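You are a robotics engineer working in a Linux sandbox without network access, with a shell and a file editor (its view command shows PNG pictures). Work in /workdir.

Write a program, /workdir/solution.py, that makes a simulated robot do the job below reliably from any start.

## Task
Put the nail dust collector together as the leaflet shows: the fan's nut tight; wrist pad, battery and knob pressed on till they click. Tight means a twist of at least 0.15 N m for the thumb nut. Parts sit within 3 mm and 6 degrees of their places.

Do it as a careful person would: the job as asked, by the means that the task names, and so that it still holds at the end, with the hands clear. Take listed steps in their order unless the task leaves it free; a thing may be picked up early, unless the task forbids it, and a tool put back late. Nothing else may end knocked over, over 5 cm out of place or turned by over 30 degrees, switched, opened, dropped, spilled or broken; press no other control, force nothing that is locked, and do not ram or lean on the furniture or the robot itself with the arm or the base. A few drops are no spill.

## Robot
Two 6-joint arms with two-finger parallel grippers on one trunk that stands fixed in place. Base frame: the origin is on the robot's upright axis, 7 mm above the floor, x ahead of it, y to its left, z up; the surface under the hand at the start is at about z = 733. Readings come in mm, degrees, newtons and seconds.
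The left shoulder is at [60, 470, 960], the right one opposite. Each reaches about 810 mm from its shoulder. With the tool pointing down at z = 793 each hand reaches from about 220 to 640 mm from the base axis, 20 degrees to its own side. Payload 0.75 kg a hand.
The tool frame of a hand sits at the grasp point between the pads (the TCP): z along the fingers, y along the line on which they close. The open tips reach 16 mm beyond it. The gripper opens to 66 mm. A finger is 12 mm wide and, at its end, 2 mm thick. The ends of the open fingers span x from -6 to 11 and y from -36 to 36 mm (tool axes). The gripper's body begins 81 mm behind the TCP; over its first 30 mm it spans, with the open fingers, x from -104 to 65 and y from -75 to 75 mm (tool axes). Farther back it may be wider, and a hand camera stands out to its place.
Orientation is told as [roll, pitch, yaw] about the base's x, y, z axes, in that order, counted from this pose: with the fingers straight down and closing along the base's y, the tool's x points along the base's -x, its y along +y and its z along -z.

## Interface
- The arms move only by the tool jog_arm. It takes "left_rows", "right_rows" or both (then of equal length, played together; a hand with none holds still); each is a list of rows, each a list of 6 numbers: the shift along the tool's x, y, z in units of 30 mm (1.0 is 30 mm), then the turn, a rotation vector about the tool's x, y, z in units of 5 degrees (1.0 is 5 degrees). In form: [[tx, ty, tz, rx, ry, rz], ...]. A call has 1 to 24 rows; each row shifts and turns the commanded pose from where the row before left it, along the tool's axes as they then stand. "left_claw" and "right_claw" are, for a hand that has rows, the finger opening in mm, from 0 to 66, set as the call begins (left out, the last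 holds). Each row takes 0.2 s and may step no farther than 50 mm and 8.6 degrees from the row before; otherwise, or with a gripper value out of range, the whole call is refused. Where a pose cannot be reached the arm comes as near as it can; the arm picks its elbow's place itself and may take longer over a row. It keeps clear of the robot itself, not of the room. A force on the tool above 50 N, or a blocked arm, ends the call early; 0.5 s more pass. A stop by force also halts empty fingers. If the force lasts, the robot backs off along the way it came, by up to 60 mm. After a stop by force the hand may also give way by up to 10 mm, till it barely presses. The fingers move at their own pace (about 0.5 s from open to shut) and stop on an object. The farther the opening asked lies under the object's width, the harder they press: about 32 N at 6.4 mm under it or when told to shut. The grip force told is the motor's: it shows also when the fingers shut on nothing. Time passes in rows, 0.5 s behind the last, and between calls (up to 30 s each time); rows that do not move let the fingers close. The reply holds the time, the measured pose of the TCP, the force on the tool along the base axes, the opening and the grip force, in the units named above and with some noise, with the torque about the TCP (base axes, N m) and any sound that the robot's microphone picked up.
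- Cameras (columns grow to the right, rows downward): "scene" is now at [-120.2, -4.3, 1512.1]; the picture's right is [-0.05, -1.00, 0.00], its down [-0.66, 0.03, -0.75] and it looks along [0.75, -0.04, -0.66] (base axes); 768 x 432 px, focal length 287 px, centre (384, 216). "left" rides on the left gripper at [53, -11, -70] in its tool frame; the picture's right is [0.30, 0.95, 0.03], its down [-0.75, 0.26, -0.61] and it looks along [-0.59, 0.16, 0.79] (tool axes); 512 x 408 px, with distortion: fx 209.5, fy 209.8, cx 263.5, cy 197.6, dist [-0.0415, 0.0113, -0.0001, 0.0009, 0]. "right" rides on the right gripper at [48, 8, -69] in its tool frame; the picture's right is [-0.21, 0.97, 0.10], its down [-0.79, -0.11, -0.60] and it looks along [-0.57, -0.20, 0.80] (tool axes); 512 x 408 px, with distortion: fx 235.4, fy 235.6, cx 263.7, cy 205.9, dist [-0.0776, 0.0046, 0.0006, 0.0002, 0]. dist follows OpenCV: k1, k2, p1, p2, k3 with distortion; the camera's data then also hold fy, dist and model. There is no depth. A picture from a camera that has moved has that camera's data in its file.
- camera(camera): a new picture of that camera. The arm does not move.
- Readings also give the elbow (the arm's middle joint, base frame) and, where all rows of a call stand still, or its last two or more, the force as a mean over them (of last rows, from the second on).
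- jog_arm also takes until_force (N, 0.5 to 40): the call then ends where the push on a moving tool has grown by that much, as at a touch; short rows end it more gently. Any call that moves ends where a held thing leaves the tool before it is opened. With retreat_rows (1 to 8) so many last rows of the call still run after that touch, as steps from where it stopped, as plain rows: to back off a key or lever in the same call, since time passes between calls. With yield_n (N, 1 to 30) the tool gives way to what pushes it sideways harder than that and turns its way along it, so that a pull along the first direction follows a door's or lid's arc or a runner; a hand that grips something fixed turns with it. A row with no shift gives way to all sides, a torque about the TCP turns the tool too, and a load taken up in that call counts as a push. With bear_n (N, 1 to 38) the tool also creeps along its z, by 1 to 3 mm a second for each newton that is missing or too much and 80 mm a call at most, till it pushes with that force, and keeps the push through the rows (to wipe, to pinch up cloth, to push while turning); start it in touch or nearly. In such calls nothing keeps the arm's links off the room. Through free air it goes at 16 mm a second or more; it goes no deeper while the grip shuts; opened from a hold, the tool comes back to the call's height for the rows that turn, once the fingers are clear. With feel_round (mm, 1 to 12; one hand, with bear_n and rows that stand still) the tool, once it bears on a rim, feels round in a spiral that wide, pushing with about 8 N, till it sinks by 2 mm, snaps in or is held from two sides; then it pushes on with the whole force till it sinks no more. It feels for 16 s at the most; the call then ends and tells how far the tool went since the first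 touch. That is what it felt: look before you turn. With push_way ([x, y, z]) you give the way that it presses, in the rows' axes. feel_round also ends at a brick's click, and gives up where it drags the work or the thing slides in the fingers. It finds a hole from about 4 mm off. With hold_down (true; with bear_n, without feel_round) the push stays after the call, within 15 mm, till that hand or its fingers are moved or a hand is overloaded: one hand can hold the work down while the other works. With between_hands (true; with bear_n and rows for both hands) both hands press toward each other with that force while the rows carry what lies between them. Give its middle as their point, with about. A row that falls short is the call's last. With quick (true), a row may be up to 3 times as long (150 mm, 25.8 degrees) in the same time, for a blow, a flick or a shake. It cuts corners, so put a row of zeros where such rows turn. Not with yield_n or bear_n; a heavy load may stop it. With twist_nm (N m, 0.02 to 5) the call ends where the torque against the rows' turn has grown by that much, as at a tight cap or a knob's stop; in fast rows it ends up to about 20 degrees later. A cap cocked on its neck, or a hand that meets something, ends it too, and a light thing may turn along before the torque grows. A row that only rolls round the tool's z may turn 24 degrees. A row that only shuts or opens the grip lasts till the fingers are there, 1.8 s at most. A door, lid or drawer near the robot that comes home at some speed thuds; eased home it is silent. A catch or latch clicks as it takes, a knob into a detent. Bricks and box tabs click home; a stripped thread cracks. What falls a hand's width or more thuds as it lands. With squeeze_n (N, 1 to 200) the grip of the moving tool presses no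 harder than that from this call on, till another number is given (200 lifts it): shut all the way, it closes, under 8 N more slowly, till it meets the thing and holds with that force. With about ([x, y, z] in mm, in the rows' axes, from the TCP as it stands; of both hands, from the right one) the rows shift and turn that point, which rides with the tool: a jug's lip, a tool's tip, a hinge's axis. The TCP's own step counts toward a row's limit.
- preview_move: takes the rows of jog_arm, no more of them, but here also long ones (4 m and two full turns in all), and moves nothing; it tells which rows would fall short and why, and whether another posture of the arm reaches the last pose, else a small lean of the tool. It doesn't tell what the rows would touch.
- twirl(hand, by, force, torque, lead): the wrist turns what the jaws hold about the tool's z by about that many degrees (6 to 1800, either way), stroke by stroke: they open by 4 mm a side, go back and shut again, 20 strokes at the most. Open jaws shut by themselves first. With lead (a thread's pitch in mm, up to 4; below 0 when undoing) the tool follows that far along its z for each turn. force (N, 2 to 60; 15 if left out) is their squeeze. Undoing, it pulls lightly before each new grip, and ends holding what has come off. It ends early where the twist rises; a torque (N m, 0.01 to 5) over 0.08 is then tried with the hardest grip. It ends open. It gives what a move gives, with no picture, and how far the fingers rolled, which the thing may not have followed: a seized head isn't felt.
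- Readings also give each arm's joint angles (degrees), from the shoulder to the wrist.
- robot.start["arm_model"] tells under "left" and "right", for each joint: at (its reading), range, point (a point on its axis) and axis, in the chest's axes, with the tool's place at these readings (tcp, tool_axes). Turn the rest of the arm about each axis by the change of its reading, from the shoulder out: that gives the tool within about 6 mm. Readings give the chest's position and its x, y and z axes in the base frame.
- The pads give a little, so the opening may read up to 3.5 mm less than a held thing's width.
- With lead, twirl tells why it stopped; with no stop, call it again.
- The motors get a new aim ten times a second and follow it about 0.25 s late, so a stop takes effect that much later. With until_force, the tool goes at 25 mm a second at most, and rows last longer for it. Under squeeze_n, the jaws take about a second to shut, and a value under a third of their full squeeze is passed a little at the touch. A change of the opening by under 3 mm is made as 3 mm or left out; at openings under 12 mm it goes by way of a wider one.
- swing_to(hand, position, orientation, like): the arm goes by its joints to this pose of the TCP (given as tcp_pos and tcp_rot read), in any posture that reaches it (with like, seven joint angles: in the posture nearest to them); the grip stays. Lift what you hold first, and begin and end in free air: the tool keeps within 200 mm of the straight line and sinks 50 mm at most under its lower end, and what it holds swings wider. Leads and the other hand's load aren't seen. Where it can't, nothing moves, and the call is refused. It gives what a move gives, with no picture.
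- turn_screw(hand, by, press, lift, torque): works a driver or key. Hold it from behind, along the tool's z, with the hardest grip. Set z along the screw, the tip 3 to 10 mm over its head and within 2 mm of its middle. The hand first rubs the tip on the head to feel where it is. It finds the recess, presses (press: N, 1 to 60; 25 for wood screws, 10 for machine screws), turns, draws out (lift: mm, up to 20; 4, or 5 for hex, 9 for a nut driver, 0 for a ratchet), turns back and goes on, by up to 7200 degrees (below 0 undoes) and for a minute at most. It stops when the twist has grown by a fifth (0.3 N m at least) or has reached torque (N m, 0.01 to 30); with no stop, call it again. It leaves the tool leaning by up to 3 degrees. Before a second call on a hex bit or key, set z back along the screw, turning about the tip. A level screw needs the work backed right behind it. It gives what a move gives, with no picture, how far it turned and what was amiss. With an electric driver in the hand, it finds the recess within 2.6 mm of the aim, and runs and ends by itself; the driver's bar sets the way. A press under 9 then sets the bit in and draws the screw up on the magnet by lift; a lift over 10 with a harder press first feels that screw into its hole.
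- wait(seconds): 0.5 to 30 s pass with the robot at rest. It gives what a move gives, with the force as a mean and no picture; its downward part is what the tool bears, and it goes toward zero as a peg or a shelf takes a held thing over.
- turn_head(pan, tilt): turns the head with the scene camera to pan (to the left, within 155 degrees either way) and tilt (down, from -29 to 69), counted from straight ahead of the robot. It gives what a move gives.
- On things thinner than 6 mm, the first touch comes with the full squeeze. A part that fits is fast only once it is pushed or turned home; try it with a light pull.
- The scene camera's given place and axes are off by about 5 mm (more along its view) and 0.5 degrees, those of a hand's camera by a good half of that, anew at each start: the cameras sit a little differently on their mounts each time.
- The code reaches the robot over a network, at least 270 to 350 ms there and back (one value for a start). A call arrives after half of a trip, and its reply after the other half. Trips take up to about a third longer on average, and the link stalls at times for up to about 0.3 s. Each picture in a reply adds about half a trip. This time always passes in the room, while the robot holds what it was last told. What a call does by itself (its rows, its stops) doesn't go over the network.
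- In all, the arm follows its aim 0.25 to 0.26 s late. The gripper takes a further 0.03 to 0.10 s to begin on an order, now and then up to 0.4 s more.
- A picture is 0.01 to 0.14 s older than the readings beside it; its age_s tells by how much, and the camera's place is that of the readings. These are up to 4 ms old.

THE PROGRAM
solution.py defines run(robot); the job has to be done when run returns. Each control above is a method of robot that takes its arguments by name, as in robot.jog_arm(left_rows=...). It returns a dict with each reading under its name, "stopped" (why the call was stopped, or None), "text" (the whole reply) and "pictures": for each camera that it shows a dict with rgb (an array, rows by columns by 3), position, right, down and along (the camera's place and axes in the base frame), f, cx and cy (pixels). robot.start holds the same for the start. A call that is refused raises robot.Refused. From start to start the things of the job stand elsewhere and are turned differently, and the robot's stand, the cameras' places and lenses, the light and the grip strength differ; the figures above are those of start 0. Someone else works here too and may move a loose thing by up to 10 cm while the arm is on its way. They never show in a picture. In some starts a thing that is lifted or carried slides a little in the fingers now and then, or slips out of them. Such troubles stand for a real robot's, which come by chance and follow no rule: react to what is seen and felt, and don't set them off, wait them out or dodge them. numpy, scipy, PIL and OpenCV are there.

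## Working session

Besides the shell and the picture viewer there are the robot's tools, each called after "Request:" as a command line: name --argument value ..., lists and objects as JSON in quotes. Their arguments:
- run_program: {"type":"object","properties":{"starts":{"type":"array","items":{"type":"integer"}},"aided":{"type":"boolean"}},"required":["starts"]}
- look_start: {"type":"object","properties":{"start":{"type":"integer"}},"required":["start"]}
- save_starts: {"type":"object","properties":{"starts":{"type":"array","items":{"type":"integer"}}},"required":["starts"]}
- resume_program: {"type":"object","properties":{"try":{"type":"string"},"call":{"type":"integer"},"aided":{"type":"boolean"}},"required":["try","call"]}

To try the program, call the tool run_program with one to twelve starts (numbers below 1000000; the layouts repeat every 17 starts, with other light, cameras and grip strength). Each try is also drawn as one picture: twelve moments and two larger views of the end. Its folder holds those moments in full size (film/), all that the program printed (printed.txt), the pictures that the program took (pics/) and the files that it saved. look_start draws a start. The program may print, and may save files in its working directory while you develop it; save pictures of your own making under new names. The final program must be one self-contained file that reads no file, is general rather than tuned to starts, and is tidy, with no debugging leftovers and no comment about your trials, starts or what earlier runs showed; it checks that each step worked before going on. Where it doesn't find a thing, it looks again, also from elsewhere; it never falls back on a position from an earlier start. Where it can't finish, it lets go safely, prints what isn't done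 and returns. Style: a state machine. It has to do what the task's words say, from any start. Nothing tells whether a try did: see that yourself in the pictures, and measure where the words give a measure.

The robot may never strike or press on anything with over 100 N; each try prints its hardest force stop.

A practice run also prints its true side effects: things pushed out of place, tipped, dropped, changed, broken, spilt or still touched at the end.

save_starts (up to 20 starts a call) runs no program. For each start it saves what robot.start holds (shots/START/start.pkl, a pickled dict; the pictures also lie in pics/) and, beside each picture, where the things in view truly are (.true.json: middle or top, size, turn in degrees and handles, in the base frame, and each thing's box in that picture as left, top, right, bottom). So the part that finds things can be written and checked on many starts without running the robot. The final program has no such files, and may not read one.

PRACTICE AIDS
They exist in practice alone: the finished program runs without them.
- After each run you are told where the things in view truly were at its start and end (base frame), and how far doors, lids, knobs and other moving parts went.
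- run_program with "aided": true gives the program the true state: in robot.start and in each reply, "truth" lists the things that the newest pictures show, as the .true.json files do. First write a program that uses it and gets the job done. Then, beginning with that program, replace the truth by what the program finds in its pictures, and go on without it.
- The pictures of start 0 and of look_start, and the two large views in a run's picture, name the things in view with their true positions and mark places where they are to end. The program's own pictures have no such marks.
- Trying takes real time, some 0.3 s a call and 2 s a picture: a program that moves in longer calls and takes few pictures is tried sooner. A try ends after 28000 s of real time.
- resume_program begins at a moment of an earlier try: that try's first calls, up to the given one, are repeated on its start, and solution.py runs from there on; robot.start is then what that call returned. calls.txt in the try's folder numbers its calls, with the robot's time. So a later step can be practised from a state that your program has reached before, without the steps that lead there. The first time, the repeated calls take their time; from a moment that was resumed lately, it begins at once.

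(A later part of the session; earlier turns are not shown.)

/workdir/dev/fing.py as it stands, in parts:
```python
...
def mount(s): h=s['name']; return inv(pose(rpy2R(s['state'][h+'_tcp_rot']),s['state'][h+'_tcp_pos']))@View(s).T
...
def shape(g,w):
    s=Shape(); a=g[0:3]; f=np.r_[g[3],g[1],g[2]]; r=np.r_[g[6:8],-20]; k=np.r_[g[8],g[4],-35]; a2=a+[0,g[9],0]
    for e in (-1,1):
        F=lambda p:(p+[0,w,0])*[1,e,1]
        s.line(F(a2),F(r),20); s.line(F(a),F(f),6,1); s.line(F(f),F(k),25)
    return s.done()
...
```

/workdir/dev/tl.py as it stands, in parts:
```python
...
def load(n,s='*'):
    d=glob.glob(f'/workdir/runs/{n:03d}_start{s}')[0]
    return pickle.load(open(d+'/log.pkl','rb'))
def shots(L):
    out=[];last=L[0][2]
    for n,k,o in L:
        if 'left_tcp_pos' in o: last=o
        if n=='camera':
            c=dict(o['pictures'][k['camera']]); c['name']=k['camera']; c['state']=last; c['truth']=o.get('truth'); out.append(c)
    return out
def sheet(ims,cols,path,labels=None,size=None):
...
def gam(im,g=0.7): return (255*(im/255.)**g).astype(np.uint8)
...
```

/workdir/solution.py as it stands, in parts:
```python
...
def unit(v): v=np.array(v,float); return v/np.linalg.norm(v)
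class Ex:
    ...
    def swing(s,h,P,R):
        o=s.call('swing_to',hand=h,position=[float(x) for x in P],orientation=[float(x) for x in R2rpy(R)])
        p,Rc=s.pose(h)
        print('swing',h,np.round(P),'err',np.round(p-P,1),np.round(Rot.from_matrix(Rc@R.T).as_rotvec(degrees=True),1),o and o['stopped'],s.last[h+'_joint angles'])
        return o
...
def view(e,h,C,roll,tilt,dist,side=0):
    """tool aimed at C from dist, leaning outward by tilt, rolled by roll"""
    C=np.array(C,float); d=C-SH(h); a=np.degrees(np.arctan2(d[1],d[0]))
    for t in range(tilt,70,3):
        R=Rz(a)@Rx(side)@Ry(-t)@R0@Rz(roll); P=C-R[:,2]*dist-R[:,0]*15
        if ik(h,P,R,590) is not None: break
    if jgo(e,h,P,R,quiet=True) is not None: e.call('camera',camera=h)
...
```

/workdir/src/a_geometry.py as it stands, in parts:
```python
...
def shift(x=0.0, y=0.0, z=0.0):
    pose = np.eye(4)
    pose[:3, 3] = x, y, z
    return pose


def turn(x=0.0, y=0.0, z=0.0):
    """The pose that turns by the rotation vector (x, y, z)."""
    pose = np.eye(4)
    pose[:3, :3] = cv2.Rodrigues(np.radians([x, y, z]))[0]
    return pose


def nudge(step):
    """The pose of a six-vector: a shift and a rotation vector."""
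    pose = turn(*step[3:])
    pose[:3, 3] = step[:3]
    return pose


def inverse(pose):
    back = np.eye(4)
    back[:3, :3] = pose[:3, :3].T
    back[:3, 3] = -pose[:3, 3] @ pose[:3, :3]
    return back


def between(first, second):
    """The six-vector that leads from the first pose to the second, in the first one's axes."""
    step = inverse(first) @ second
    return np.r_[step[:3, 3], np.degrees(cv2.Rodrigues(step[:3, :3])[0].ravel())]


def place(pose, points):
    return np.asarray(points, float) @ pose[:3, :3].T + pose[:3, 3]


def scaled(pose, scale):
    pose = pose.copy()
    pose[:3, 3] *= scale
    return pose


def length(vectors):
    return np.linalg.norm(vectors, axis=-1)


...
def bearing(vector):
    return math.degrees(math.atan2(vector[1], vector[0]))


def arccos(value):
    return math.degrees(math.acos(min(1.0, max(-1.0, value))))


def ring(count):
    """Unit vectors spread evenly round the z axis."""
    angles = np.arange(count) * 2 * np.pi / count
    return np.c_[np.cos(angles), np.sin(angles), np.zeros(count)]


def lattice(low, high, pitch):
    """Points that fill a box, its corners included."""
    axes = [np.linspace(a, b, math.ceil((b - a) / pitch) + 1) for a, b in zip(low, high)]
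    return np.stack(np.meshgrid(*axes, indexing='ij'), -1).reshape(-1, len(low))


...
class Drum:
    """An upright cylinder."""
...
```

View /workdir/pics/a.png

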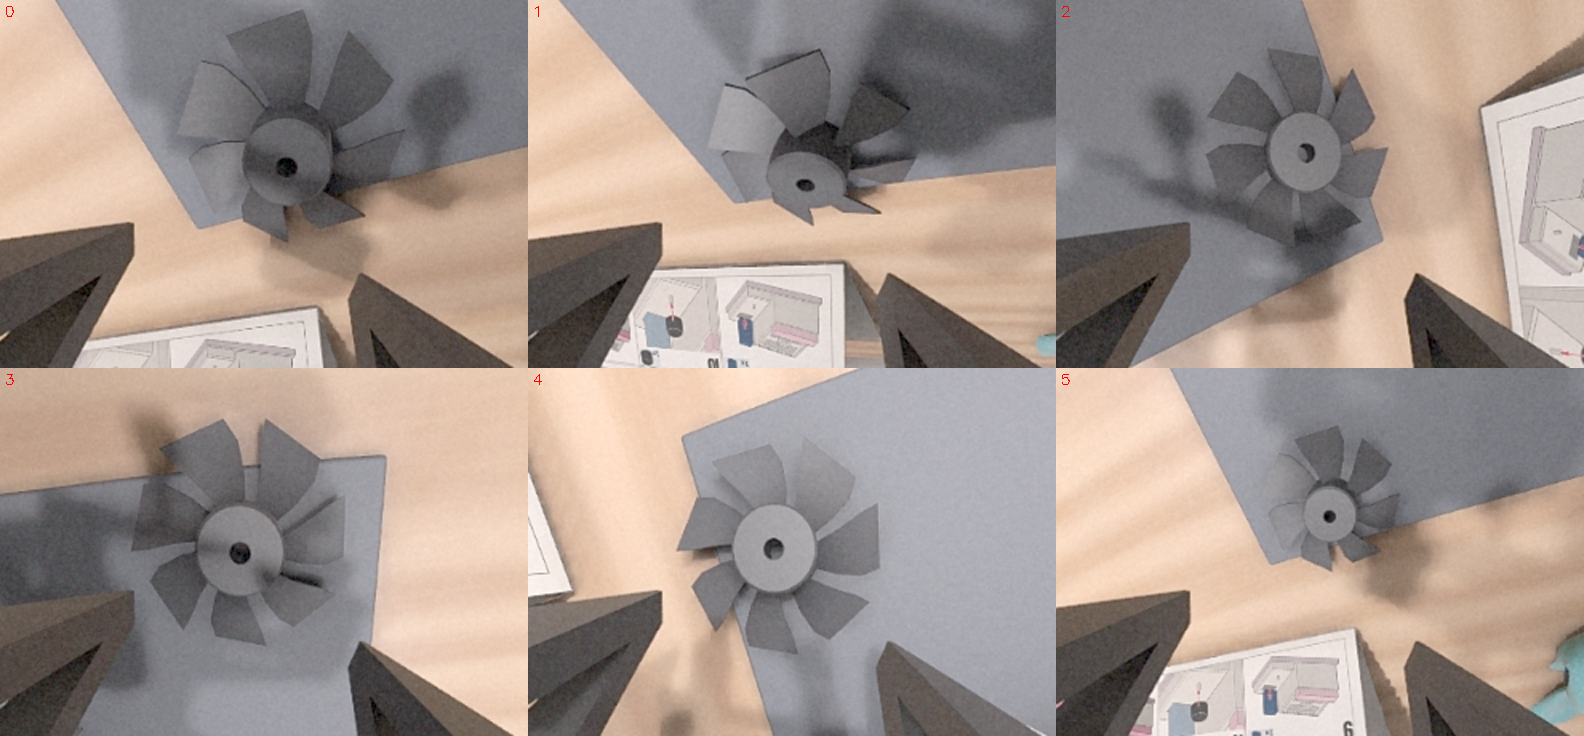

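```bash
cd /workdir/src; cat > b_outline.py <<'E'


# ---------------------------------------------------------------- edge models

# How the inner side of an edge differs from the outer one, as weights on log(red, green, blue).
ANY, DARK, LIGHT, TEAL, YELLOW, PINK, BLUE = range(7)
TINTS = np.array([[0, 0, 0], [-.2, -.2, -.2], [.2, .2, .2], [-1, .9, .1], [.5, .5, -1],
                  [1.1, -1.8, .7], [-.3, -.7, 1]], np.float32)


class Shape:
    """Sampled edges of a thing, and solids that fill it. Edges run anticlockwise round their inner side."""

    def __init__(self, *solids):
        self.solids = solids
        self.samples = np.zeros((0, 14))

    def add(self, points, tangents, tint=ANY, radius=0.0, quadrant=np.zeros(6)):
        """With a radius, the edge is the contour of a cylinder round the points, within that quadrant."""
        rows = np.zeros((len(points), 14))
        rows[:, :3], rows[:, 3:6], rows[:, 6], rows[:, 7], rows[:, 8:] = points, tangents, tint, radius, quadrant
        self.samples = np.vstack([self.samples, rows])

    def line(self, start, end, count, *look):
        start, end = np.array(start, float), np.array(end, float)
        shares = (np.arange(count) + 0.75) / (count + 0.5)
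        self.add(start + shares[:, None] * (end - start), unit(end - start), *look)

    def rectangle(self, centre, half, counts, tint=ANY):
        corners = np.array([[-1, -1, 0], [1, -1, 0], [1, 1, 0], [-1, 1, 0]]) * [*half, 0] + centre
        for i in range(4):
            self.line(corners[i], corners[(i + 1) % 4], counts[i % 2], tint)

    def circle(self, centre, radius, count, *look):
        self.add(ring(count) * radius + centre, np.cross([0, 0, 1], ring(count)), *look)

    def rod(self, start, end, count, *look):
        self.line(start, end, count, *look)
        self.line(end, start, count, *look)

    def rounded_box(self, low, high, radius, counts, tint=ANY, underside=True):
        ends = {-1: np.array(low, float) + radius, 1: np.array(high, float) - radius}
        for i, side_j, side_k in itertools.product(range(3), (-1, 1), (-1, 1)):
            j, k = (i + 1) % 3, (i + 2) % 3
            quadrant = np.r_[side_j * np.eye(3)[j], side_k * np.eye(3)[k]]
            if underside or min(quadrant[2], quadrant[5]) >= 0:
                start, end = ends[-1].copy(), ends[1].copy()
                start[[j, k]] = end[[j, k]] = ends[side_j][j], ends[side_k][k]
                self.rod(start, end, counts[i], tint, radius, quadrant)

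    def hides(self, points, eye):
        hidden = np.zeros(len(points), bool)
        for solid in self.solids:
            hidden |= solid.hides(points, eye)
        return hidden

    def distance(self, points):
        return np.min([solid.distance(points) for solid in self.solids], 0)

    def cloud(self):
        return np.vstack([solid.cloud() for solid in self.solids])

    def seen_from(self, pose, eye):
        """Points, tangents and tints of the edges that show from the eye when the shape is at the pose."""
        eye = place(inverse(pose), eye)
        points, tangents, tints, radii, first, second = np.split(self.samples, [3, 6, 7, 8, 11], 1)
        toward = eye - points
        toward -= tangents * (toward * tangents).sum(1, keepdims=True)
        sine = np.minimum(radii / (length(toward)[:, None] + 1e-9), 1)
        outward = unit(toward) * sine + np.cross(tangents, unit(toward)) * np.sqrt(1 - sine ** 2)
        points = points + outward * radii
        shown = ((outward * first).sum(1) >= 0) & ((outward * second).sum(1) >= 0) & (sine[:, 0] < 0.8)
        shown &= ~self.hides(points, eye)
        return place(pose, points[shown]), tangents[shown] @ pose[:3, :3].T, tints[shown, 0].astype(int)
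E
cat > d_vision.py <<'E'


# ---------------------------------------------------------------- pictures

Fit = namedtuple('Fit', 'pose share count information')


class Picture:
    def __init__(self, shot, pose):
        self.rgb = cv2.GaussianBlur(np.asarray(shot['rgb'], np.float32), (0, 0), 0.6)
        self.focal = np.array([shot['f'], shot.get('fy', shot['f'])])
        self.centre = np.array([shot['cx'], shot['cy']])
        self.lens = shot.get('dist', np.zeros(5))
        self.pose = pose
        self.covered = np.zeros(self.rgb.shape[:2], np.uint8)

    @property
    def eye(self):
        return self.pose[:3, 3]

    def pixels(self, points):
        local = place(inverse(self.pose), points)
        depth = np.maximum(local[..., 2], 1.0)
        x, y = local[..., 0] / depth, local[..., 1] / depth
        k1, k2, p1, p2, k3 = self.lens
        r2 = np.minimum(x * x + y * y, 3.5)
        swell = 1 + r2 * (k1 + r2 * (k2 + r2 * k3)) + np.clip(2 * (p1 * y + p2 * x), -0.02, 0.02)
        return np.stack([x * swell + p2 * r2, y * swell + p1 * r2], -1) * self.focal + self.centre

    def shows(self, pixels):
        size = np.array(self.covered.shape[::-1])
        cells = np.clip(np.rint(pixels), 0, size - 1).astype(int)
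        return ((pixels > 3) & (pixels < size - 4)).all(-1) & (self.covered[cells[..., 1], cells[..., 0]] == 0)

    def cover(self, points):
        """Marks the convex hull of the points as a part of the picture that tells nothing."""
        hull = cv2.convexHull(np.clip(self.pixels(points), -2e4, 2e4).astype(np.int32))
        cv2.fillConvexPoly(self.covered, hull, 1)
        cv2.polylines(self.covered, [hull], True, 1, 7)

    def colours(self, pixels, image=None):
        return cv2.remap(self.rgb if image is None else image, pixels.astype(np.float32), None, cv2.INTER_CUBIC,
                         borderMode=cv2.BORDER_REPLICATE)

    def edges(self, shape, pose, reach, screens=()):
        """For each edge point in view: where it is, how its image moves across the edge with it,
        how far off (in pixels, within reach) the picture's edge lies, and how clear that edge is."""
        points, tangents, tints = shape.seen_from(pose, self.eye)
        shown = self.shows(self.pixels(points))
        for screen, at in screens:
            shown &= ~screen.hides(place(inverse(at), points), place(inverse(at), self.eye))
        points, tangents, tints = points[shown], tangents[shown], tints[shown]
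        if not len(points):
            return points, points, np.zeros(0), np.zeros(0)
        pixels = self.pixels(points)
        along = unit(self.pixels(points + 0.5 * tangents) - pixels)
        across = np.c_[-along[:, 1], along[:, 0]]
        slopes = ((self.pixels(points[:, None] + 0.1 * np.eye(3)) - pixels[:, None]) * across[:, None]).sum(2) * 10
        steps = np.arange(-reach - 1, reach + 1.01, 0.5)
        track = pixels[:, None] + across[:, None] * steps[:, None]
        profile = sum(self.colours(track + along[:, None] * side) for side in (-1.2, 0, 1.2)) / 3
        contrast = np.sqrt(((profile[:, 2:] - profile[:, :-2]) ** 2).mean(2))
        change = log_colour(profile[:, :-4]) - log_colour(profile[:, 4:])
        before, middle, after, steps = contrast[:, :-2], contrast[:, 1:-1], contrast[:, 2:], steps[2:-2]
        fitting = (tints == ANY)[:, None] | ((change * TINTS[tints][:, None]).sum(2) > 0.08 * length(change))
        merit = np.sqrt(middle) * np.exp(-0.8 * (steps / reach) ** 2) * (fitting & (middle >= before) & (middle > after))
        best = np.arange(len(points)), merit.argmax(1)
        bend = np.minimum(before[best] - 2 * middle[best] + after[best], -1e-6)
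        offsets = steps[best[1]] + 0.25 * np.clip((before[best] - after[best]) / bend, -1, 1)
        return points, slopes, offsets, np.clip((middle[best] - 1.5) / 7, 0, 1) * (merit[best] > 0)

    def plan_view(self, low, high, pitch, height):
        """Log colours of a level plane on a grid over x (rows) and y (columns), and where it is in view."""
        grid = np.stack(np.meshgrid(np.arange(low[0], high[0], pitch), np.arange(low[1], high[1], pitch), [height],
                                    indexing='ij'), -1)[:, :, 0]
        blur = 0.4 * pitch * self.focal[0] / length(grid.mean((0, 1)) - self.eye)
        pixels = self.pixels(grid)
        return log_colour(self.colours(pixels, cv2.GaussianBlur(self.rgb, (0, 0), blur))), self.shows(pixels)


def log_colour(rgb):
    return np.log(np.maximum(rgb, 0) + 14)


def fit(shape, pose, pictures, slack, reaches=(8, 6, 4, 3, 2, 2), screens=(), pivot=None):
    """Moves the pose till the shape's edges lie on those in the pictures.

    slack tells how far it may be off along and about the axes of the pivot."""
    pivot = shift(*pose[:3, 3]) if pivot is None else pivot
    stiffness = np.diag(2.0 / np.square(slack))
    local, step = inverse(pivot) @ pose, np.zeros(6)
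    for reach in reaches:
        found = [picture.edges(shape, pose, reach, screens) for picture in pictures]
        points, slopes, offsets, clarity = (np.concatenate(column) for column in zip(*found))
        if len(points) < 10:
            return Fit(pose, 0.0, 0, np.zeros((6, 6)))
        levers = points - place(pivot, step[:3])
        jacobian = np.c_[slopes @ pivot[:3, :3], np.radians(np.cross(levers, slopes)) @ pivot[:3, :3]]
        for power in (1, 2, 2):
            weights = clarity / (1 + (offsets / (0.25 * reach + 0.2)) ** 2) ** power
            information = jacobian.T @ (jacobian * weights[:, None])
            change = np.linalg.solve(information + stiffness, jacobian.T @ (weights * offsets) - stiffness @ step)
            step, offsets = step + change, offsets - jacobian @ change
        pose = pivot @ nudge(step) @ local
    return Fit(pose, float(np.mean((np.abs(offsets) < 0.8) & (clarity > 0.1))), len(points), information)


class EdgeMaps:
    """How well the edges of a picture, laid on level planes, agree with each direction and tint."""

    def __init__(self, picture, low, high, pitch):
        self.picture, self.window = picture, (low, high, pitch)
        self.gradients, self.fields, self.maps = {}, {}, {}

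    def gradient(self, height):
        if height not in self.gradients:
            colours, shown = self.picture.plan_view(*self.window, height)
            colours = cv2.GaussianBlur(colours, (0, 0), 0.7)
            shown = cv2.erode(shown.astype(np.uint8), np.ones((3, 3)))[..., None]
            self.gradients[height] = [cv2.Sobel(colours, -1, i, 1 - i, scale=0.25) * shown for i in (0, 1)]
        return self.gradients[height]

    def field(self, height, tint):
        if (height, tint) not in self.fields:
            x, y = self.gradient(height)
            if tint == ANY:
                xx, xy, yy = (x * x).sum(2), (x * y).sum(2), (y * y).sum(2)
                x, y, size = xx - yy, 2 * xy, xx + yy + 0.02
            else:
                x, y = x @ TINTS[tint], y @ TINTS[tint]
                size = np.sqrt(x * x + y * y + 0.01)
            self.fields[height, tint] = x / size, y / size
        return self.fields[height, tint]

    def response(self, height, tint, direction):
        if (height, tint, direction) not in self.maps:
            angle = math.radians(direction) * (2 if tint == ANY else 1)
            x, y = self.field(height, tint)
            self.maps[height, tint, direction] = x * math.cos(angle) + y * math.sin(angle)
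        return self.maps[height, tint, direction]


def search(picture, shape, rest, period, centre, span, count):
    """Likely poses (with scores, best first) of a shape that lies as rest tells within span of the centre."""
    size = length(place(rest, shape.cloud())[:, :2]).max()
    far = length(picture.eye - [*centre[:2], 0]) / picture.focal[0]
    pitch = max(0.7 * far, min(3.5, 1.0 + size / 50))
    centre, cells = np.array(centre[:2], float), (2 * np.ones(2) * span / pitch).astype(int) + 1
    rim = int((size + 25) / pitch)
    low = centre - (cells // 2 + rim) * pitch
    maps = EdgeMaps(picture, low, low + (cells + 2 * rim + 0.5) * pitch, pitch)
    best, best_yaw = np.full(cells, -1, np.float32), np.zeros(cells, np.float32)
    for yaw in np.linspace(0, period, int(math.radians(period) * size / pitch / 2.2) + 1, endpoint=False):
        points, tangents, tints = shape.seen_from(shift(*centre, 2) @ turn(z=yaw) @ rest, picture.eye)
        chosen = np.linspace(0, len(points) - 1, min(len(points), 110)).astype(int)
        points, tangents, tints = points[chosen], tangents[chosen], tints[chosen]
        rays = (points - picture.eye) / (points - picture.eye)[:, 2:]
        heights = np.rint(points[:, 2:] / 10) * 10
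        corners = np.clip(np.rint(((points + rays * (heights - points[:, 2:]))[:, :2] - centre) / pitch) + rim, 0, 2 * rim)
        tangents = tangents - rays * tangents[:, 2:]
        directions = np.rint(np.degrees(np.arctan2(tangents[:, 0], -tangents[:, 1])) / 20) % 18 * 20
        score = np.zeros(cells, np.float32)
        for (row, column), *kind in zip(corners.astype(int), heights[:, 0], tints, directions):
            score += maps.response(*kind)[row:row + cells[0], column:column + cells[1]]
        score /= len(points)
        best_yaw[score > best] = yaw
        best = np.maximum(best, score)
    found = []
    for _ in range(count):
        cell = np.unravel_index(best.argmax(), best.shape)
        found.append((float(best[cell]), shift(*(low + (np.array(cell) + rim) * pitch), 2) @ turn(z=best_yaw[cell]) @ rest))
        cv2.circle(best, (int(cell[1]), int(cell[0])), int(max(12, size / 3) / pitch), -1, -1)
    return found
E
cat > ../dev/build.py <<'E'
import glob,sys
src=''.join(open(f).read() for f in sorted(glob.glob('/workdir/src/*.py')))
open('/workdir/dev/sol.py','w').write(src)
if len(sys.argv)>1:
    extra=''.join('\n\n'+open('/workdir/dev/'+f).read() for f in sys.argv[1:] if f!='final')
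    open('/workdir/solution.py','w').write(src+extra)
E
cd ../dev; python build.py; cat > dv.py <<'E'
from sol import *
from tl import *
np.set_printoptions(precision=2,suppress=True,linewidth=170)
def given(c):
    U,_,V=np.linalg.svd(np.c_[c['right'],c['down'],c['along']]); T=shift(*c['position']); T[:3,:3]=U@V; return T
def draw(pic,items,z=2,screens=(),g=.65,reach=2):
    im=cv2.resize(gam(np.clip(pic.rgb,0,255),g),None,fx=z,fy=z,interpolation=cv2.INTER_CUBIC)
    cs,_=cv2.findContours(cv2.resize(pic.covered,None,fx=z,fy=z,interpolation=0),cv2.RETR_LIST,1); cv2.drawContours(im,cs,-1,(0,120,255),1)
    for sh,T in items:
        P,_,off,cl=pic.edges(sh,T,reach,screens)
        for a,o,c in zip(pic.pixels(P),off,cl): cv2.circle(im,tuple((((a+.5)*z-.5)*16).astype(int)),20,(0,230,0) if c>.1 and abs(o)<.8 else (255,0,0),-1,cv2.LINE_AA,4)
    return im
def crop(im,pic,P,z,w):
    u=(pic.pixels(np.array(P,float))*z).astype(int); im=cv2.copyMakeBorder(im,w,w,w,w,0); u=np.clip(u,0,np.array(im.shape[1::-1])-2*w)
    return im[u[1]:u[1]+2*w,u[0]:u[0]+2*w]
def geofit(build,g,free,views,reaches=(5,4,3,3,2,2,2),sig=2.,pose_sig=(.4,.4,.4,.5,.5,3)):
    """views: list of [picture,pose,screens]; fits geometry g and a small pose change per view"""
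    g=dict(g); g0=dict(g); n=len(free); P0=[v[1] for v in views]
    for reach in reaches:
        sh=build(**g); ds=[build(**{**g,k:g[k]+.01}) for k in free]; N=n+6*len(views); H=np.zeros((N,N)); b=np.zeros(N); st=[]
        for i,(pic,T,scr) in enumerate(views):
            P,S,off,cl=pic.edges(sh,T,reach,scr); I=list(range(n))+list(range(n+6*i,n+6*i+6))
            W=1/np.square(pose_sig); H[I[n:],I[n:]]+=W; b[I[n:]]-=W*between(P0[i],T)
            if len(P)<5: continue
            cols=[]
            for d in ds:
                Q=d.seen_from(T,pic.eye)[0]; D=Q[None]-P[:,None]; j=length(D).argmin(1); D=D[np.arange(len(P)),j]; D[length(D)>.1]=0; cols.append((D*S).sum(1)/.01)
            J=np.c_[np.array(cols).T,S@T[:3,:3],np.radians(np.cross(P-T[:3,3],S))@T[:3,:3]]; w=cl/(1+(off/(.35*reach))**2)**2
            H[np.ix_(I,I)]+=J.T@(J*w[:,None]); b[I]+=J.T@(w*off); st.append(np.mean((abs(off)<.8)&(cl>.1)))
        for j,k in enumerate(free): H[j,j]+=1/sig**2; b[j]-=(g[k]-g0[k])/sig**2
        x=np.linalg.solve(H,b)
        for j,k in enumerate(free): g[k]+=x[j]
        for i,v in enumerate(views): v[1]=v[1]@nudge(x[n+6*i:n+6*i+6])
    print(np.array(st),', '.join(f'{k}={v:.1f}' for k,v in g.items())); return g
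E
cat > rot1.py <<'E'
from dv import *
S=shots(load(3)); D=pickle.load(open('ba4.pkl','rb'))[0]; D=D[0] if isinstance(D,list) else D
T=D['TP']['rotor']; I=[i for i in (7,8,9,10,11,12) if i in D['cams']]; print(I)
pics=[Picture(S[i],D['cams'][i]) for i in I]
ims=[]
for z in (3,13):
  for p in pics:
    g=np.stack(np.meshgrid(np.arange(-52,52,.4),np.arange(52,-52,-.4),[z]),-1)[:,:,0]
    ims.append(gam(np.clip(p.colours(p.pixels(place(T,g))),0,255),.55))
sheet(ims,len(I),'a.png')
E
python rot1.py
```

```text
[]Traceback (most recent call last):
  File "/workdir/dev/rot1.py", line 10, in <module>
    sheet(ims,len(I),'a.png')
    ~~~~~^^^^^^^^^^^^^^^^^^^^
  File "/workdir/dev/tl.py", line 13, in sheet
    if size is None: size=ims[0].shape[1::-1]
                          ~~~^^^
IndexError: list index out of range
```

View /workdir/pics/a.png

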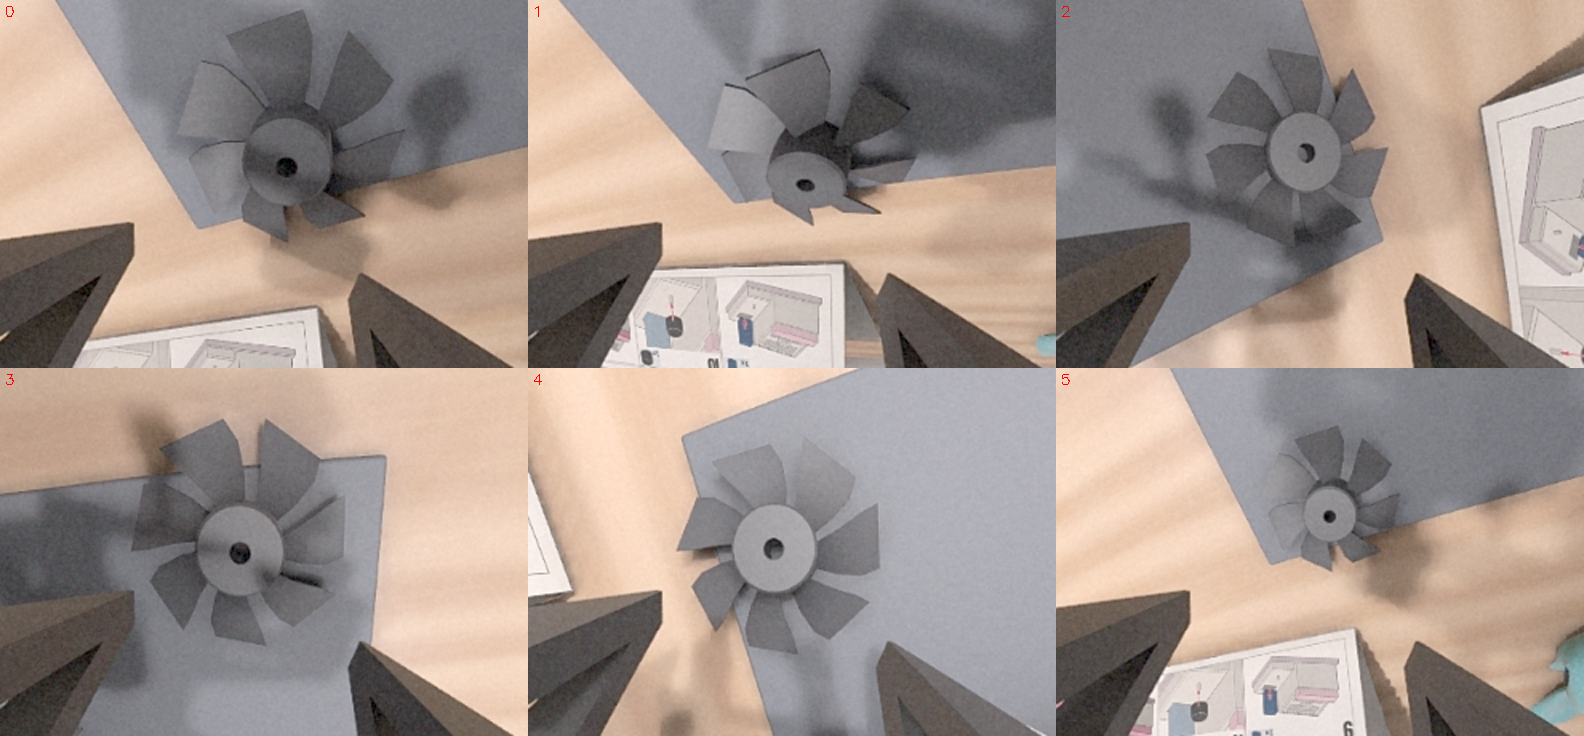

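```bash
cd /workdir/dev; python -c "
import pickle
D=pickle.load(open('ba4.pkl','rb'))[0]
for d in D: print(d.keys(), list(d['cams']), list(d['TP']))
"; sed -i "s/D=D\[0\] if isinstance(D,list) else D/D=max(D,key=lambda d:len(d['cams']))/" rot1.py; python rot1.py
```

```text
dict_keys(['st', 'sc', 'views', 'cams', 'TP', 'TP0', 'tilted', 'H']) [1, 2, 3, 4, 5, 6, 13, 14, 15, 16, 17, 18, 23, 27, 28, 29, 30, 31, 32, 33, 34, 35, 36, 37, 38, 39, 41, 43, 44, 48, 53, 54] ['base', 'rotor', 'duct', 'teal', 'yellow', 'nut', 'pad', 'battery', 'knob']
dict_keys(['st', 'sc', 'views', 'cams', 'TP', 'TP0', 'tilted', 'H']) [1, 2, 3, 4, 6, 7, 8, 9, 10, 11, 12, 13, 14, 15, 16, 17, 18, 19, 20] ['base', 'rotor', 'duct', 'teal', 'yellow', 'grille', 'nut', 'pad', 'battery', 'knob']
dict_keys(['st', 'sc', 'views', 'cams', 'TP', 'TP0', 'tilted', 'H']) [21, 22, 23, 24, 25, 26, 27, 28, 29, 30, 31, 32, 33, 34, 35, 36, 37, 38, 39, 41, 42, 43, 44, 45, 46, 47, 48, 49, 50, 51, 52, 53, 54, 55, 56, 58, 59, 60, 61, 62, 63, 64, 65, 66] ['base', 'rotor', 'duct', 'teal', 'yellow', 'grille', 'nut', 'pad', 'battery', 'knob']
dict_keys(['st', 'sc', 'views', 'cams', 'TP', 'TP0', 'tilted', 'H']) [1, 2, 3, 4, 5, 6, 7, 8, 9, 10, 11, 12, 13, 14, 17, 19, 21, 23, 27, 28, 29, 30, 31, 32, 33, 34, 35, 36, 37, 38, 39, 40, 41, 42, 43, 44, 45, 46, 47] ['base', 'rotor', 'duct', 'teal', 'yellow', 'grille', 'nut', 'pad', 'battery', 'knob']
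dict_keys(['st', 'sc', 'views', 'cams', 'TP', 'TP0', 'tilted', 'H']) [48, 49, 50, 51, 52, 53, 54] ['base', 'rotor', 'duct', 'teal', 'yellow', 'grille', 'nut', 'pad', 'battery', 'knob']
dict_keys(['st', 'sc', 'views', 'cams', 'TP', 'TP0', 'tilted', 'H']) [56, 57, 58, 59, 60, 61, 62, 63, 64, 65, 66] ['base', 'rotor', 'duct', 'teal', 'yellow', 'grille', 'nut', 'pad', 'battery', 'knob']
dict_keys(['st', 'sc', 'views', 'cams', 'TP', 'TP0', 'tilted', 'H']) [1, 2, 3, 4, 6, 7, 8, 9, 10, 11, 12, 13, 14, 15, 16, 17, 18, 19, 20] ['base', 'rotor', 'duct', 'teal', 'yellow', 'grille', 'nut', 'battery']
dict_keys(['st', 'sc', 'views', 'cams', 'TP', 'TP0', 'tilted', 'H']) [21, 22, 23, 25, 26, 27, 28, 29, 30, 31, 32, 33, 34, 35, 36, 37, 38, 40, 41, 42, 43, 44, 45, 46, 48, 49, 50, 51, 52, 53, 54, 55] ['base', 'rotor', 'duct', 'teal', 'yellow', 'grille', 'nut', 'battery']
dict_keys(['st', 'sc', 'views', 'cams', 'TP', 'TP0', 'tilted', 'H']) [58, 60, 61, 62, 63, 64, 65, 66] ['base', 'rotor', 'duct', 'teal', 'grille', 'nut', 'battery']
[]Traceback (most recent call last):
  File "/workdir/dev/rot1.py", line 10, in <module>
    sheet(ims,len(I),'a.png')
    ~~~~~^^^^^^^^^^^^^^^^^^^^
  File "/workdir/dev/tl.py", line 13, in sheet
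    if size is None: size=ims[0].shape[1::-1]
                          ~~~^^^
IndexError: list index out of range
```

```bash
cd /workdir/src; cat > c_parts.py <<'E'


# ---------------------------------------------------------------- the parts

FAN = (-38.5, 11.5)
WELL = (65.5, 34.6)
PIN = (65.5, -34.7)


def base_shape():
    shape = Shape(Box((-103, -77.5, 0), (103, 77.5, 16.8)), Box((30.2, -71.8, 0), (99.7, 71.8, 39.9)),
                  Drum(3, 17, 53.5, *FAN), Drum(2.5, 40, 49.5, *PIN))
    shape.rounded_box((FAN[0] - 51.8, FAN[1] - 51.8, 17.1), (FAN[0] + 51.8, FAN[1] + 51.8, 22.5), 0.1, (22, 22, 2), DARK)
    shape.rectangle((*WELL, 40.4), (20.5, 12.8), (12, 8), DARK)
    shape.circle((*FAN, 21.8), 19.8, 30, LIGHT)
    shape.circle((*FAN, 53.5), 2.9, 8)
    shape.rod((*FAN, 25), (*FAN, 51), 5, ANY, 3.8)
    shape.circle((*PIN, 49.5), 2.8, 8)
    shape.rod((*PIN, 40.4), (*PIN, 49.5), 3, ANY, 2.8)
    shape.rounded_box((29.7, -72.4, 13.3), (100.2, 72.4, 40.4), 3.8, (14, 28, 3), underside=False)
    shape.rounded_box((-104, -78.2, -2), (104, 78.2, 17.1), 3.6, (30, 24, 2), PINK, underside=False)
    return shape


def rotor_shape(root=(17.0, -18.0, 18.0, 3.0, 13.0), waist=(30.0, -18.0, 18.0, 3.0, 13.0), tip=(44.0, -18.0, 18.0, 3.0, 13.0), hub=15.6, bore=4.0):
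    shape = Shape(Drum(16.3, 0, 19.2), Drum(44, 0, 2))
    shape.circle((0, 0, 19.2), hub, 32)
    shape.circle((0, 0, 19.2), bore, 20, DARK)
    for blade in range(7):
        corners = [(r, a, z) for r, a, _, z, _ in (root, waist, tip)] + [(r, a, z) for r, _, a, _, z in (tip, waist, root)]
        corners = [place(turn(z=a + blade * 360 / 7), (r, 0, z)) for r, a, z in corners]
        for start, end in zip(corners, corners[1:]):
            shape.line(start, end, 3)
    return shape


def duct_shape():
    shape = Shape(Box((-60.6, -72.1, 0), (-53, 72.1, 77.2)), Box((53, -72.1, 0), (60.6, 72.1, 77.2)),
                  Box((-60.6, 64.5, 0), (60.6, 72.1, 77.2)), Box((-60.6, -72.1, 0), (60.6, -41.5, 77.2)))
    shape.rectangle((0, 0, 77.2), (60.6, 72.1), (26, 30))
    shape.rectangle((0, 0, 0.6), (60.6, 72.1), (14, 16))
    for x, y in itertools.product((-60.6, 60.6), (-72.1, 72.1)):
        shape.line((x, y, 0), (x, y, 77.2), 10)
    shape.rectangle((0, FAN[1], 77.2), (52.5, 52.5), (22, 22), DARK)
    shape.rectangle((0, -57.4, 77.2), (30.6, 4.9), (18, 4), DARK)
    for bar, gap, side in itertools.product(np.arange(-3, 4) * 14.44, np.array([-1.5, -0.5, 0.5, 1.5]) * 14.44, (-1, 1)):
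        shape.add([(bar + 1.3 * side, FAN[1] + gap, 44)], (0, side, 0), LIGHT)
        shape.add([(gap, FAN[1] + bar + 1.3 * side, 44)], (-side, 0, 0), LIGHT)
    return shape


def filter_shape(tint):
    shape = Shape(Box((-52.1, -52.1, 0), (52.1, 52.1, 15.4)))
    shape.rounded_box((-52.1, -52.1, 1), (52.1, 52.1, 15.4), 0.1, (22, 22, 2), tint)
    for side in (-1, 1):
        shape.rectangle((0, 25.85 * side, 15.4), (-48, 22.15), (20, 9), tint)
    return shape


def grille_shape():
    shape = Shape(Box((-52.2, -52.2, 0), (52.2, 52.2, 4.6)), Box((-17, -2.9, 0), (17, 2.9, 15.4)))
    shape.rectangle((0, 0, 4.6), (52.2, 52.2), (30, 30))
    for x, y in itertools.product((np.arange(12) - 5.5) * 7.7, (-27, 27)):
        shape.rectangle((x, y, 4.6), (1.9, 18.1), (1, 2), DARK)
    shape.rectangle((0, 0, 15.4), (17, 2.9), (8, 2))
    return shape


def nut_shape(top=12.5, flank=13.3, bore=3.9, foot=0.5):
    shape = Shape(Drum(12.6, 0, 12.5))
    shape.circle((0, 0, 12.5), top, 32)
    shape.circle((0, 0, foot), flank, 24)
    shape.rod((0, 0, 1), (0, 0, 11.5), 3, YELLOW, flank)
    shape.circle((0, 0, 12.5), bore, 14, DARK)
    return shape


def knob_shape(top=13.4, flank=13.4, foot=1.0, high=17.0):
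    shape = Shape(Drum(13.4, 0, 17.0))
    shape.circle((0, 0, high), top, 32)
    shape.circle((0, 0, foot), flank, 28, DARK)
    shape.rod((0, 0, 1), (0, 0, 16.5), 5, DARK, flank)
    return shape


def pad_shape(a=57.6, b=13.3, z0=11.0, r=6.0):
    shape = Shape(Box((-55.8, -11.5, 12.8), (55.8, 11.5, 30.2)), Box((-30, -4.3, 0), (30, 4.3, 12)))
    shape.rounded_box((-a, -b, z0), (a, b, 32), r, (24, 6, 4), PINK)
    return shape


def battery_shape(a=19.2, b=11.6, r=2.3):
    shape = Shape(Box((-18.4, -10.8, 0.7), (18.4, 10.8, 66.7)))
    shape.rounded_box((-a, -b, 0), (a, b, 67.4), r, (12, 7, 18), BLUE)
    return shape
E
cat > e_calibration.py <<'E'


# ---------------------------------------------------------------- the arms' geometry

SHOULDERS = {'left': np.array([60.0, 470.0, 960.1]), 'right': np.array([60.0, -470.0, 960.1])}
UPPER_ARM, ELBOW_OFFSET, FOREARM, HAND = 300.0, 59.55, 300.0, 199.8
WRIST_REACH = 598.0
JOINT_RANGE = np.array([[-150, -95, 20, -100, 15, -168], [150, 66, 165, 100, 120, 168]])

# Sections of the finger on the tool's +y side: z, least and most x, least and most y beyond the pad.
FINGER = ((16.2, -1.7, 7.9, 0, 2.9), (-20, -15, 15, 0, 19), (-32, -19.5, 18, 0, 25), (-55, -22, 20, 0, 34))
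PAD_MIDDLE, PAD_HALF, TIP = 3.0, 4.8, 16.2


def spin(axis, angle):
    """The rotation matrix about the x (0), y (1) or z (2) axis."""
    cos, sin = math.cos(math.radians(angle)), math.sin(math.radians(angle))
    return np.array((((1, 0, 0), (0, cos, -sin), (0, sin, cos)), ((cos, 0, sin), (0, 1, 0), (-sin, 0, cos)),
                     ((cos, -sin, 0), (sin, cos, 0), (0, 0, 1)))[axis])


def forward(side, joints):
    """The tool's pose in the base frame, as the motors reckon it."""
    axes = spin(2, joints[0]) @ spin(1, joints[1])
    point = SHOULDERS[side] + axes @ (ELBOW_OFFSET, 0, UPPER_ARM)
    axes = axes @ spin(1, joints[2] - 90)
    point = point + axes[:, 0] * FOREARM
    axes = axes @ spin(0, joints[3]) @ spin(1, joints[4]) @ spin(0, joints[5])
    pose = shift(*(point + axes[:, 0] * HAND))
    pose[:3, :3] = axes[:, ::-1] * (-1, 1, 1)
    return pose


def backward(side, pose):
    """The joint angles for which forward() gives the pose; a pose out of reach gives a straight elbow."""
    wrist = pose[:3, 3] - pose[:3, 2] * HAND - SHOULDERS[side]
    reach, upper = math.hypot(*wrist), math.hypot(ELBOW_OFFSET, UPPER_ARM)
    rise = math.degrees(math.asin(wrist[2] / reach))
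    shoulder = bearing((ELBOW_OFFSET, UPPER_ARM)) - rise - arccos((upper ** 2 + reach ** 2 - FOREARM ** 2) / (2 * upper * reach))
    dip = arccos((FOREARM ** 2 + reach ** 2 - upper ** 2) / (2 * FOREARM * reach)) - rise
    hand = (spin(2, bearing(wrist)) @ spin(1, dip)).T @ (pose[:3, 2::-1] * (1, 1, -1))
    return np.array([bearing(wrist), shoulder, 90 + dip - shoulder, bearing((-hand[2, 0], hand[1, 0])),
                     arccos(hand[0, 0]), bearing((hand[0, 2], hand[0, 1]))])


def read_pose(position, angles):
    pose = shift(*position)
    pose[:3, :3] = spin(2, angles[2]) @ spin(1, angles[1]) @ spin(0, angles[0]) * (-1, 1, -1)
    return pose


def pose_angles(pose):
    axes = pose[:3, :3] * (-1, 1, -1)
    return [bearing((axes[2, 2], axes[2, 1])), arccos(axes[2, 0]) - 90, bearing(axes[:, 0])]


def shot_pose(shot):
    left, _, right = np.linalg.svd(np.c_[shot['right'], shot['down'], shot['along']])
    pose = shift(*shot['position'])
    pose[:3, :3] = left @ right
    return pose


def finger_hulls(opening):
    """Convex pieces of both fingers, as points in the tool's frame."""
    sections = [np.array([(x, y, z) for x in (x0, x1) for y in (y0, y1)]) for z, x0, x1, y0, y1 in FINGER]
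    pieces = [np.vstack(pair) for pair in zip(sections, sections[1:])]
    pieces.append(lattice((0, 10, -55), (26, 48, -30), 100))
    return [(piece + (0, opening / 2, 0)) * (1, side, 1) for piece in pieces for side in (-1, 1)]


def finger_shape(opening):
    shape = Shape()
    for side in (-1, 1):
        corners = (np.array([(-20.3, 5.3, -35), (-1.7, 0.1, TIP), (7.85, 0.1, TIP), (7.85, 2.9, TIP), (15, 19, -20)])
                   + (0, opening / 2, 0)) * (1, side, 1)
        for ends, count in zip(zip(corners, corners[1:]), (24, 6, 2, 20)):
            shape.line(*ends[::-side], count, DARK)
    return shape


Sighting = namedtuple('Sighting', 'side joints seen root stay')


class Calibration:
    """Ties both arms to the work frame: the base frame, set down on the table and scaled to the parts' models.

    Each arm's stand, joint zeros and camera mount are fitted to what its camera sees of its own fingers and of
    the collector's base."""
    MIDDLE = (450.0, 0.0)
    ARM_SLACK = np.array([7, 7, 5, .5, .5, .9, .2, .5, .5, 2.5, 2.5, 2.5, 3, 3, 4, .3, .3, .3])

    def __init__(self, start):
        self.mounts = {side: inverse(read_pose(start[side + '_tcp_pos'], start[side + '_tcp_rot']))
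                       @ shot_pose(start['pictures'][side]) for side in SHOULDERS}
        self.sightings, self.stays = [], []
        self.adopt(np.zeros(38))

    def adopt(self, values):
        """Takes over the unknowns, each given in units of its own uncertainty."""
        self.values = values
        self.table, self.scale = 735 + 12 * values[0], 1 + 0.03 * values[1]
        errors = dict(zip(SHOULDERS, values[2:38].reshape(2, 18) * self.ARM_SLACK))
        self.stand = {side: shift(*at) @ nudge(errors[side][:6]) @ shift(*-at) for side, at in SHOULDERS.items()}
        self.zeros = {side: errors[side][6:12] for side in SHOULDERS}
        self.mount = {side: self.mounts[side] @ nudge(errors[side][12:]) for side in SHOULDERS}
        self.bases = [pose @ nudge(step * 20) for pose, step in zip(self.stays, values[38:].reshape(-1, 6))]

    def to_work(self, pose):
        return shift(*self.MIDDLE) @ scaled(inverse(shift(*self.MIDDLE, self.table)) @ pose, 1 / self.scale)

    def tool(self, side, joints):
        return self.to_work(self.stand[side] @ forward(side, joints + self.zeros[side]))

    def camera(self, side, tool):
        return tool @ scaled(self.mount[side], 1 / self.scale)

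    def joints(self, side, tool):
        """The joint readings at which the tool is at this pose, or None where the arm can't take it."""
        pose = inverse(self.stand[side]) @ shift(*self.MIDDLE, self.table) @ scaled(inverse(shift(*self.MIDDLE)) @ tool, self.scale)
        if length(pose[:3, 3] - pose[:3, 2] * HAND - SHOULDERS[side]) > WRIST_REACH:
            return None
        joints = backward(side, pose) - self.zeros[side]
        return joints if ((joints > JOINT_RANGE[0]) & (joints < JOINT_RANGE[1])).all() else None

    def misfit(self, values):
        self.adopt(values)
        parts = [values] + [(base[2, 3] / 0.5, base[2, 0] / 0.003, base[2, 1] / 0.003) for base in self.bases]
        for side, joints, seen, root, stay in self.sightings:
            expected = (inverse(self.mount[side]) if stay is None
                        else inverse(self.camera(side, self.tool(side, joints))) @ self.bases[stay])
            parts.append(root @ between(seen, expected))
        return np.concatenate(parts)

    def solve(self):
        values = np.r_[self.values, np.zeros(38 + 6 * len(self.stays) - len(self.values))]
        for tolerance in (1e3, 10, 3, 3):
            misfit = self.misfit(values)
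            jacobian = np.stack([self.misfit(values + step) - misfit for step in np.eye(len(values)) * 1e-3], 1) / 1e-3
            weighted = jacobian.T / (1 + (misfit / tolerance) ** 2)
            values = values - np.linalg.solve(weighted @ jacobian, weighted @ misfit)
        self.adopt(values)

    def note(self, side, joints, picture, found, stay):
        spread = 0.5 * np.linalg.inv(found.information + 1e-4 * np.eye(6)) + np.diag([0.3] * 3 + [0.15] * 3) ** 2
        root = np.linalg.cholesky(np.linalg.inv(spread)).T
        self.sightings.append(Sighting(side, joints, inverse(picture.pose) @ found.pose, root, stay))

    def add_fingers(self, side, shot, opening):
        picture = Picture(shot, self.mount[side])
        found = fit(finger_shape(opening), np.eye(4), [picture], (3, 3, 4, .6, .6, .6), (20, 14, 10, 7, 4, 3, 2),
                    pivot=picture.pose)
        if found.share > 0.5:
            found = fit(finger_shape(opening), found.pose, [picture], (2, 2, 2, 1, 1, 1), (2,))
            self.note(side, None, picture, found, None)
        return found

    def add_base(self, side, joints, picture, found):
        """A base that is not where the earlier sightings put it has been moved, and gets a pose of its own."""
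        known = sum(sighting.side == side and sighting.stay is not None for sighting in self.sightings)
        if not self.stays or length(between(self.bases[-1], found.pose)[:2]) > (45, 20, 10, 6)[min(known, 3)]:
            self.stays.append(found.pose)
        self.note(side, joints, picture, found, len(self.stays) - 1)
        self.solve()

    def picture(self, side, joints, shot, opening):
        tool = self.tool(side, joints)
        picture = Picture(shot, self.camera(side, tool))
        for hull in finger_hulls(opening):
            picture.cover(place(tool, hull / self.scale))
        return picture
E
cd ../dev; python build.py; cat > cal1.py <<'E'
from dv import *
import time,sys
def st(s):
    h=s['name']; o=s['state']; return h,backward(h,read_pose(o[h+'_tcp_pos'],o[h+'_tcp_rot'])),o[h+'_grip_width']
def calibrate(L,I,verbose=True):
    S=shots(L); c=Calibration(L[0][2]); sh=base_shape(); ims=[]
    t=[t for t in S[0]['truth'] if 'base' in t['name']][0]; guess=np.array(t['centre'])
    for i in I:
        h,q,w=st(S[i]); t0=time.time(); ff=c.add_fingers(h,S[i],w); p=c.picture(h,q,S[i],w)
        C=search(p,sh,np.eye(4),360,guess,120,2); t1=time.time()
        f=max((fit(sh,T,[p],(20,20,20,4,4,8),(12,10,8,6,4,3,2,2),pivot=T) for _,T in C),key=lambda f:f.share); t2=time.time()
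        d=between(c.bases[-1],f.pose) if c.stays else 0
        if f.share>.5 and f.count>150: c.add_base(h,q,p,f); guess=c.bases[-1][:3,3]
        if verbose: print(i,h,'fing %.2f'%ff.share,np.array([a for a,_ in C]),'%.2f'%f.share,f.count,d,len(c.stays),'%.1f %.3f'%(c.table,c.scale),'t %.1f %.1f %.1f'%(t1-t0,t2-t1,time.time()-t2))
        ims.append(draw(p,[(sh,f.pose)],1))
    print(t['size'][0]/208,t['foot_top_z'],c.scale,c.table); 
    if verbose: print(c.values[2:38].reshape(2,18)*c.ARM_SLACK)
    return c,ims
if __name__=='__main__':
    c,ims=calibrate(load(3),[1,2,3,4,5,6,29,30,31,32,33,34]); sheet(ims,4,'a.png',None,(400,319)); pickle.dump(c,open('cal3.pkl','wb'))
E
python cal1.py
```

```text
1 left fing 0.94 [0.56 0.48] 0.74 225 0 1 738.4 1.002 t 0.2 0.0 0.0
2 left fing 0.98 [0.53 0.5 ] 0.97 180 [-26.48  47.98   0.44  -0.58  -0.27  90.18] 2 739.3 1.000 t 0.2 0.0 0.0
3 left fing 0.88 [0.64 0.47] 0.91 336 [ 2.61 -1.34 -0.84 -0.12 -0.24  0.21] 2 742.2 0.978 t 0.2 0.0 0.1
4 left fing 0.88 [0.63 0.41] 0.88 254 [ 1.56  0.5  -0.52 -0.13  0.31  0.07] 2 745.0 0.967 t 0.2 0.0 0.1
5 left fing 0.99 [0.62 0.46] 0.89 351 [-0.18  0.41  0.25  0.07 -0.6  -0.09] 2 745.6 0.967 t 0.1 0.0 0.1
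6 left fing 0.96 [0.57 0.57] 0.95 273 [ 0.05 -0.08 -0.03  0.   -0.12  0.18] 2 745.9 0.966 t 0.2 0.0 0.1
29 right fing 0.98 [0.53 0.32] 0.87 232 [-7.5  10.68  0.92  0.5   2.25  0.89] 2 746.1 0.966 t 0.2 0.0 0.1
30 right fing 0.96 [0.57 0.38] 0.91 173 [ 0.49 -0.08  1.69 -0.41 -0.26 -0.08] 2 746.9 0.966 t 0.2 0.0 0.1
31 right fing 0.98 [0.61 0.41] 0.78 267 [-1.18  0.58 -0.28  0.33  0.73  0.05] 2 747.7 0.966 t 0.2 0.0 0.2
32 right fing 0.81 [0.65 0.42] 0.93 267 [-0.05 -0.22 -0.37 -0.   -0.22  0.02] 2 747.5 0.966 t 0.2 0.0 0.2
33 right fing 0.88 [0.57 0.33] 0.88 237 [-0.04 -0.12 -0.21 -0.11 -0.07  0.03] 2 747.6 0.965 t 0.2 0.0 0.2
34 right fing 0.99 [0.57 0.35] 0.91 265 [-0.16 -0.12 -0.29  0.43  0.26  0.05] 2 748.3 0.964 t 0.2 0.0 0.2
0.9663461538461539 [746.0, 798.0] 0.9644495068277469 748.2886032397869
[[-2.36  1.21 -0.41 -0.06 -0.08 -0.05 -0.    0.06 -0.37  0.28 -2.14 -0.65  4.7   0.46 -3.11  0.08  0.15  0.29]
 [ 2.61 -0.45 -1.64  0.31 -0.24 -0.57 -0.03 -0.15  0.    1.85 -1.04 -0.34 -0.29  0.91  2.29  0.14 -0.23  0.01]]
```

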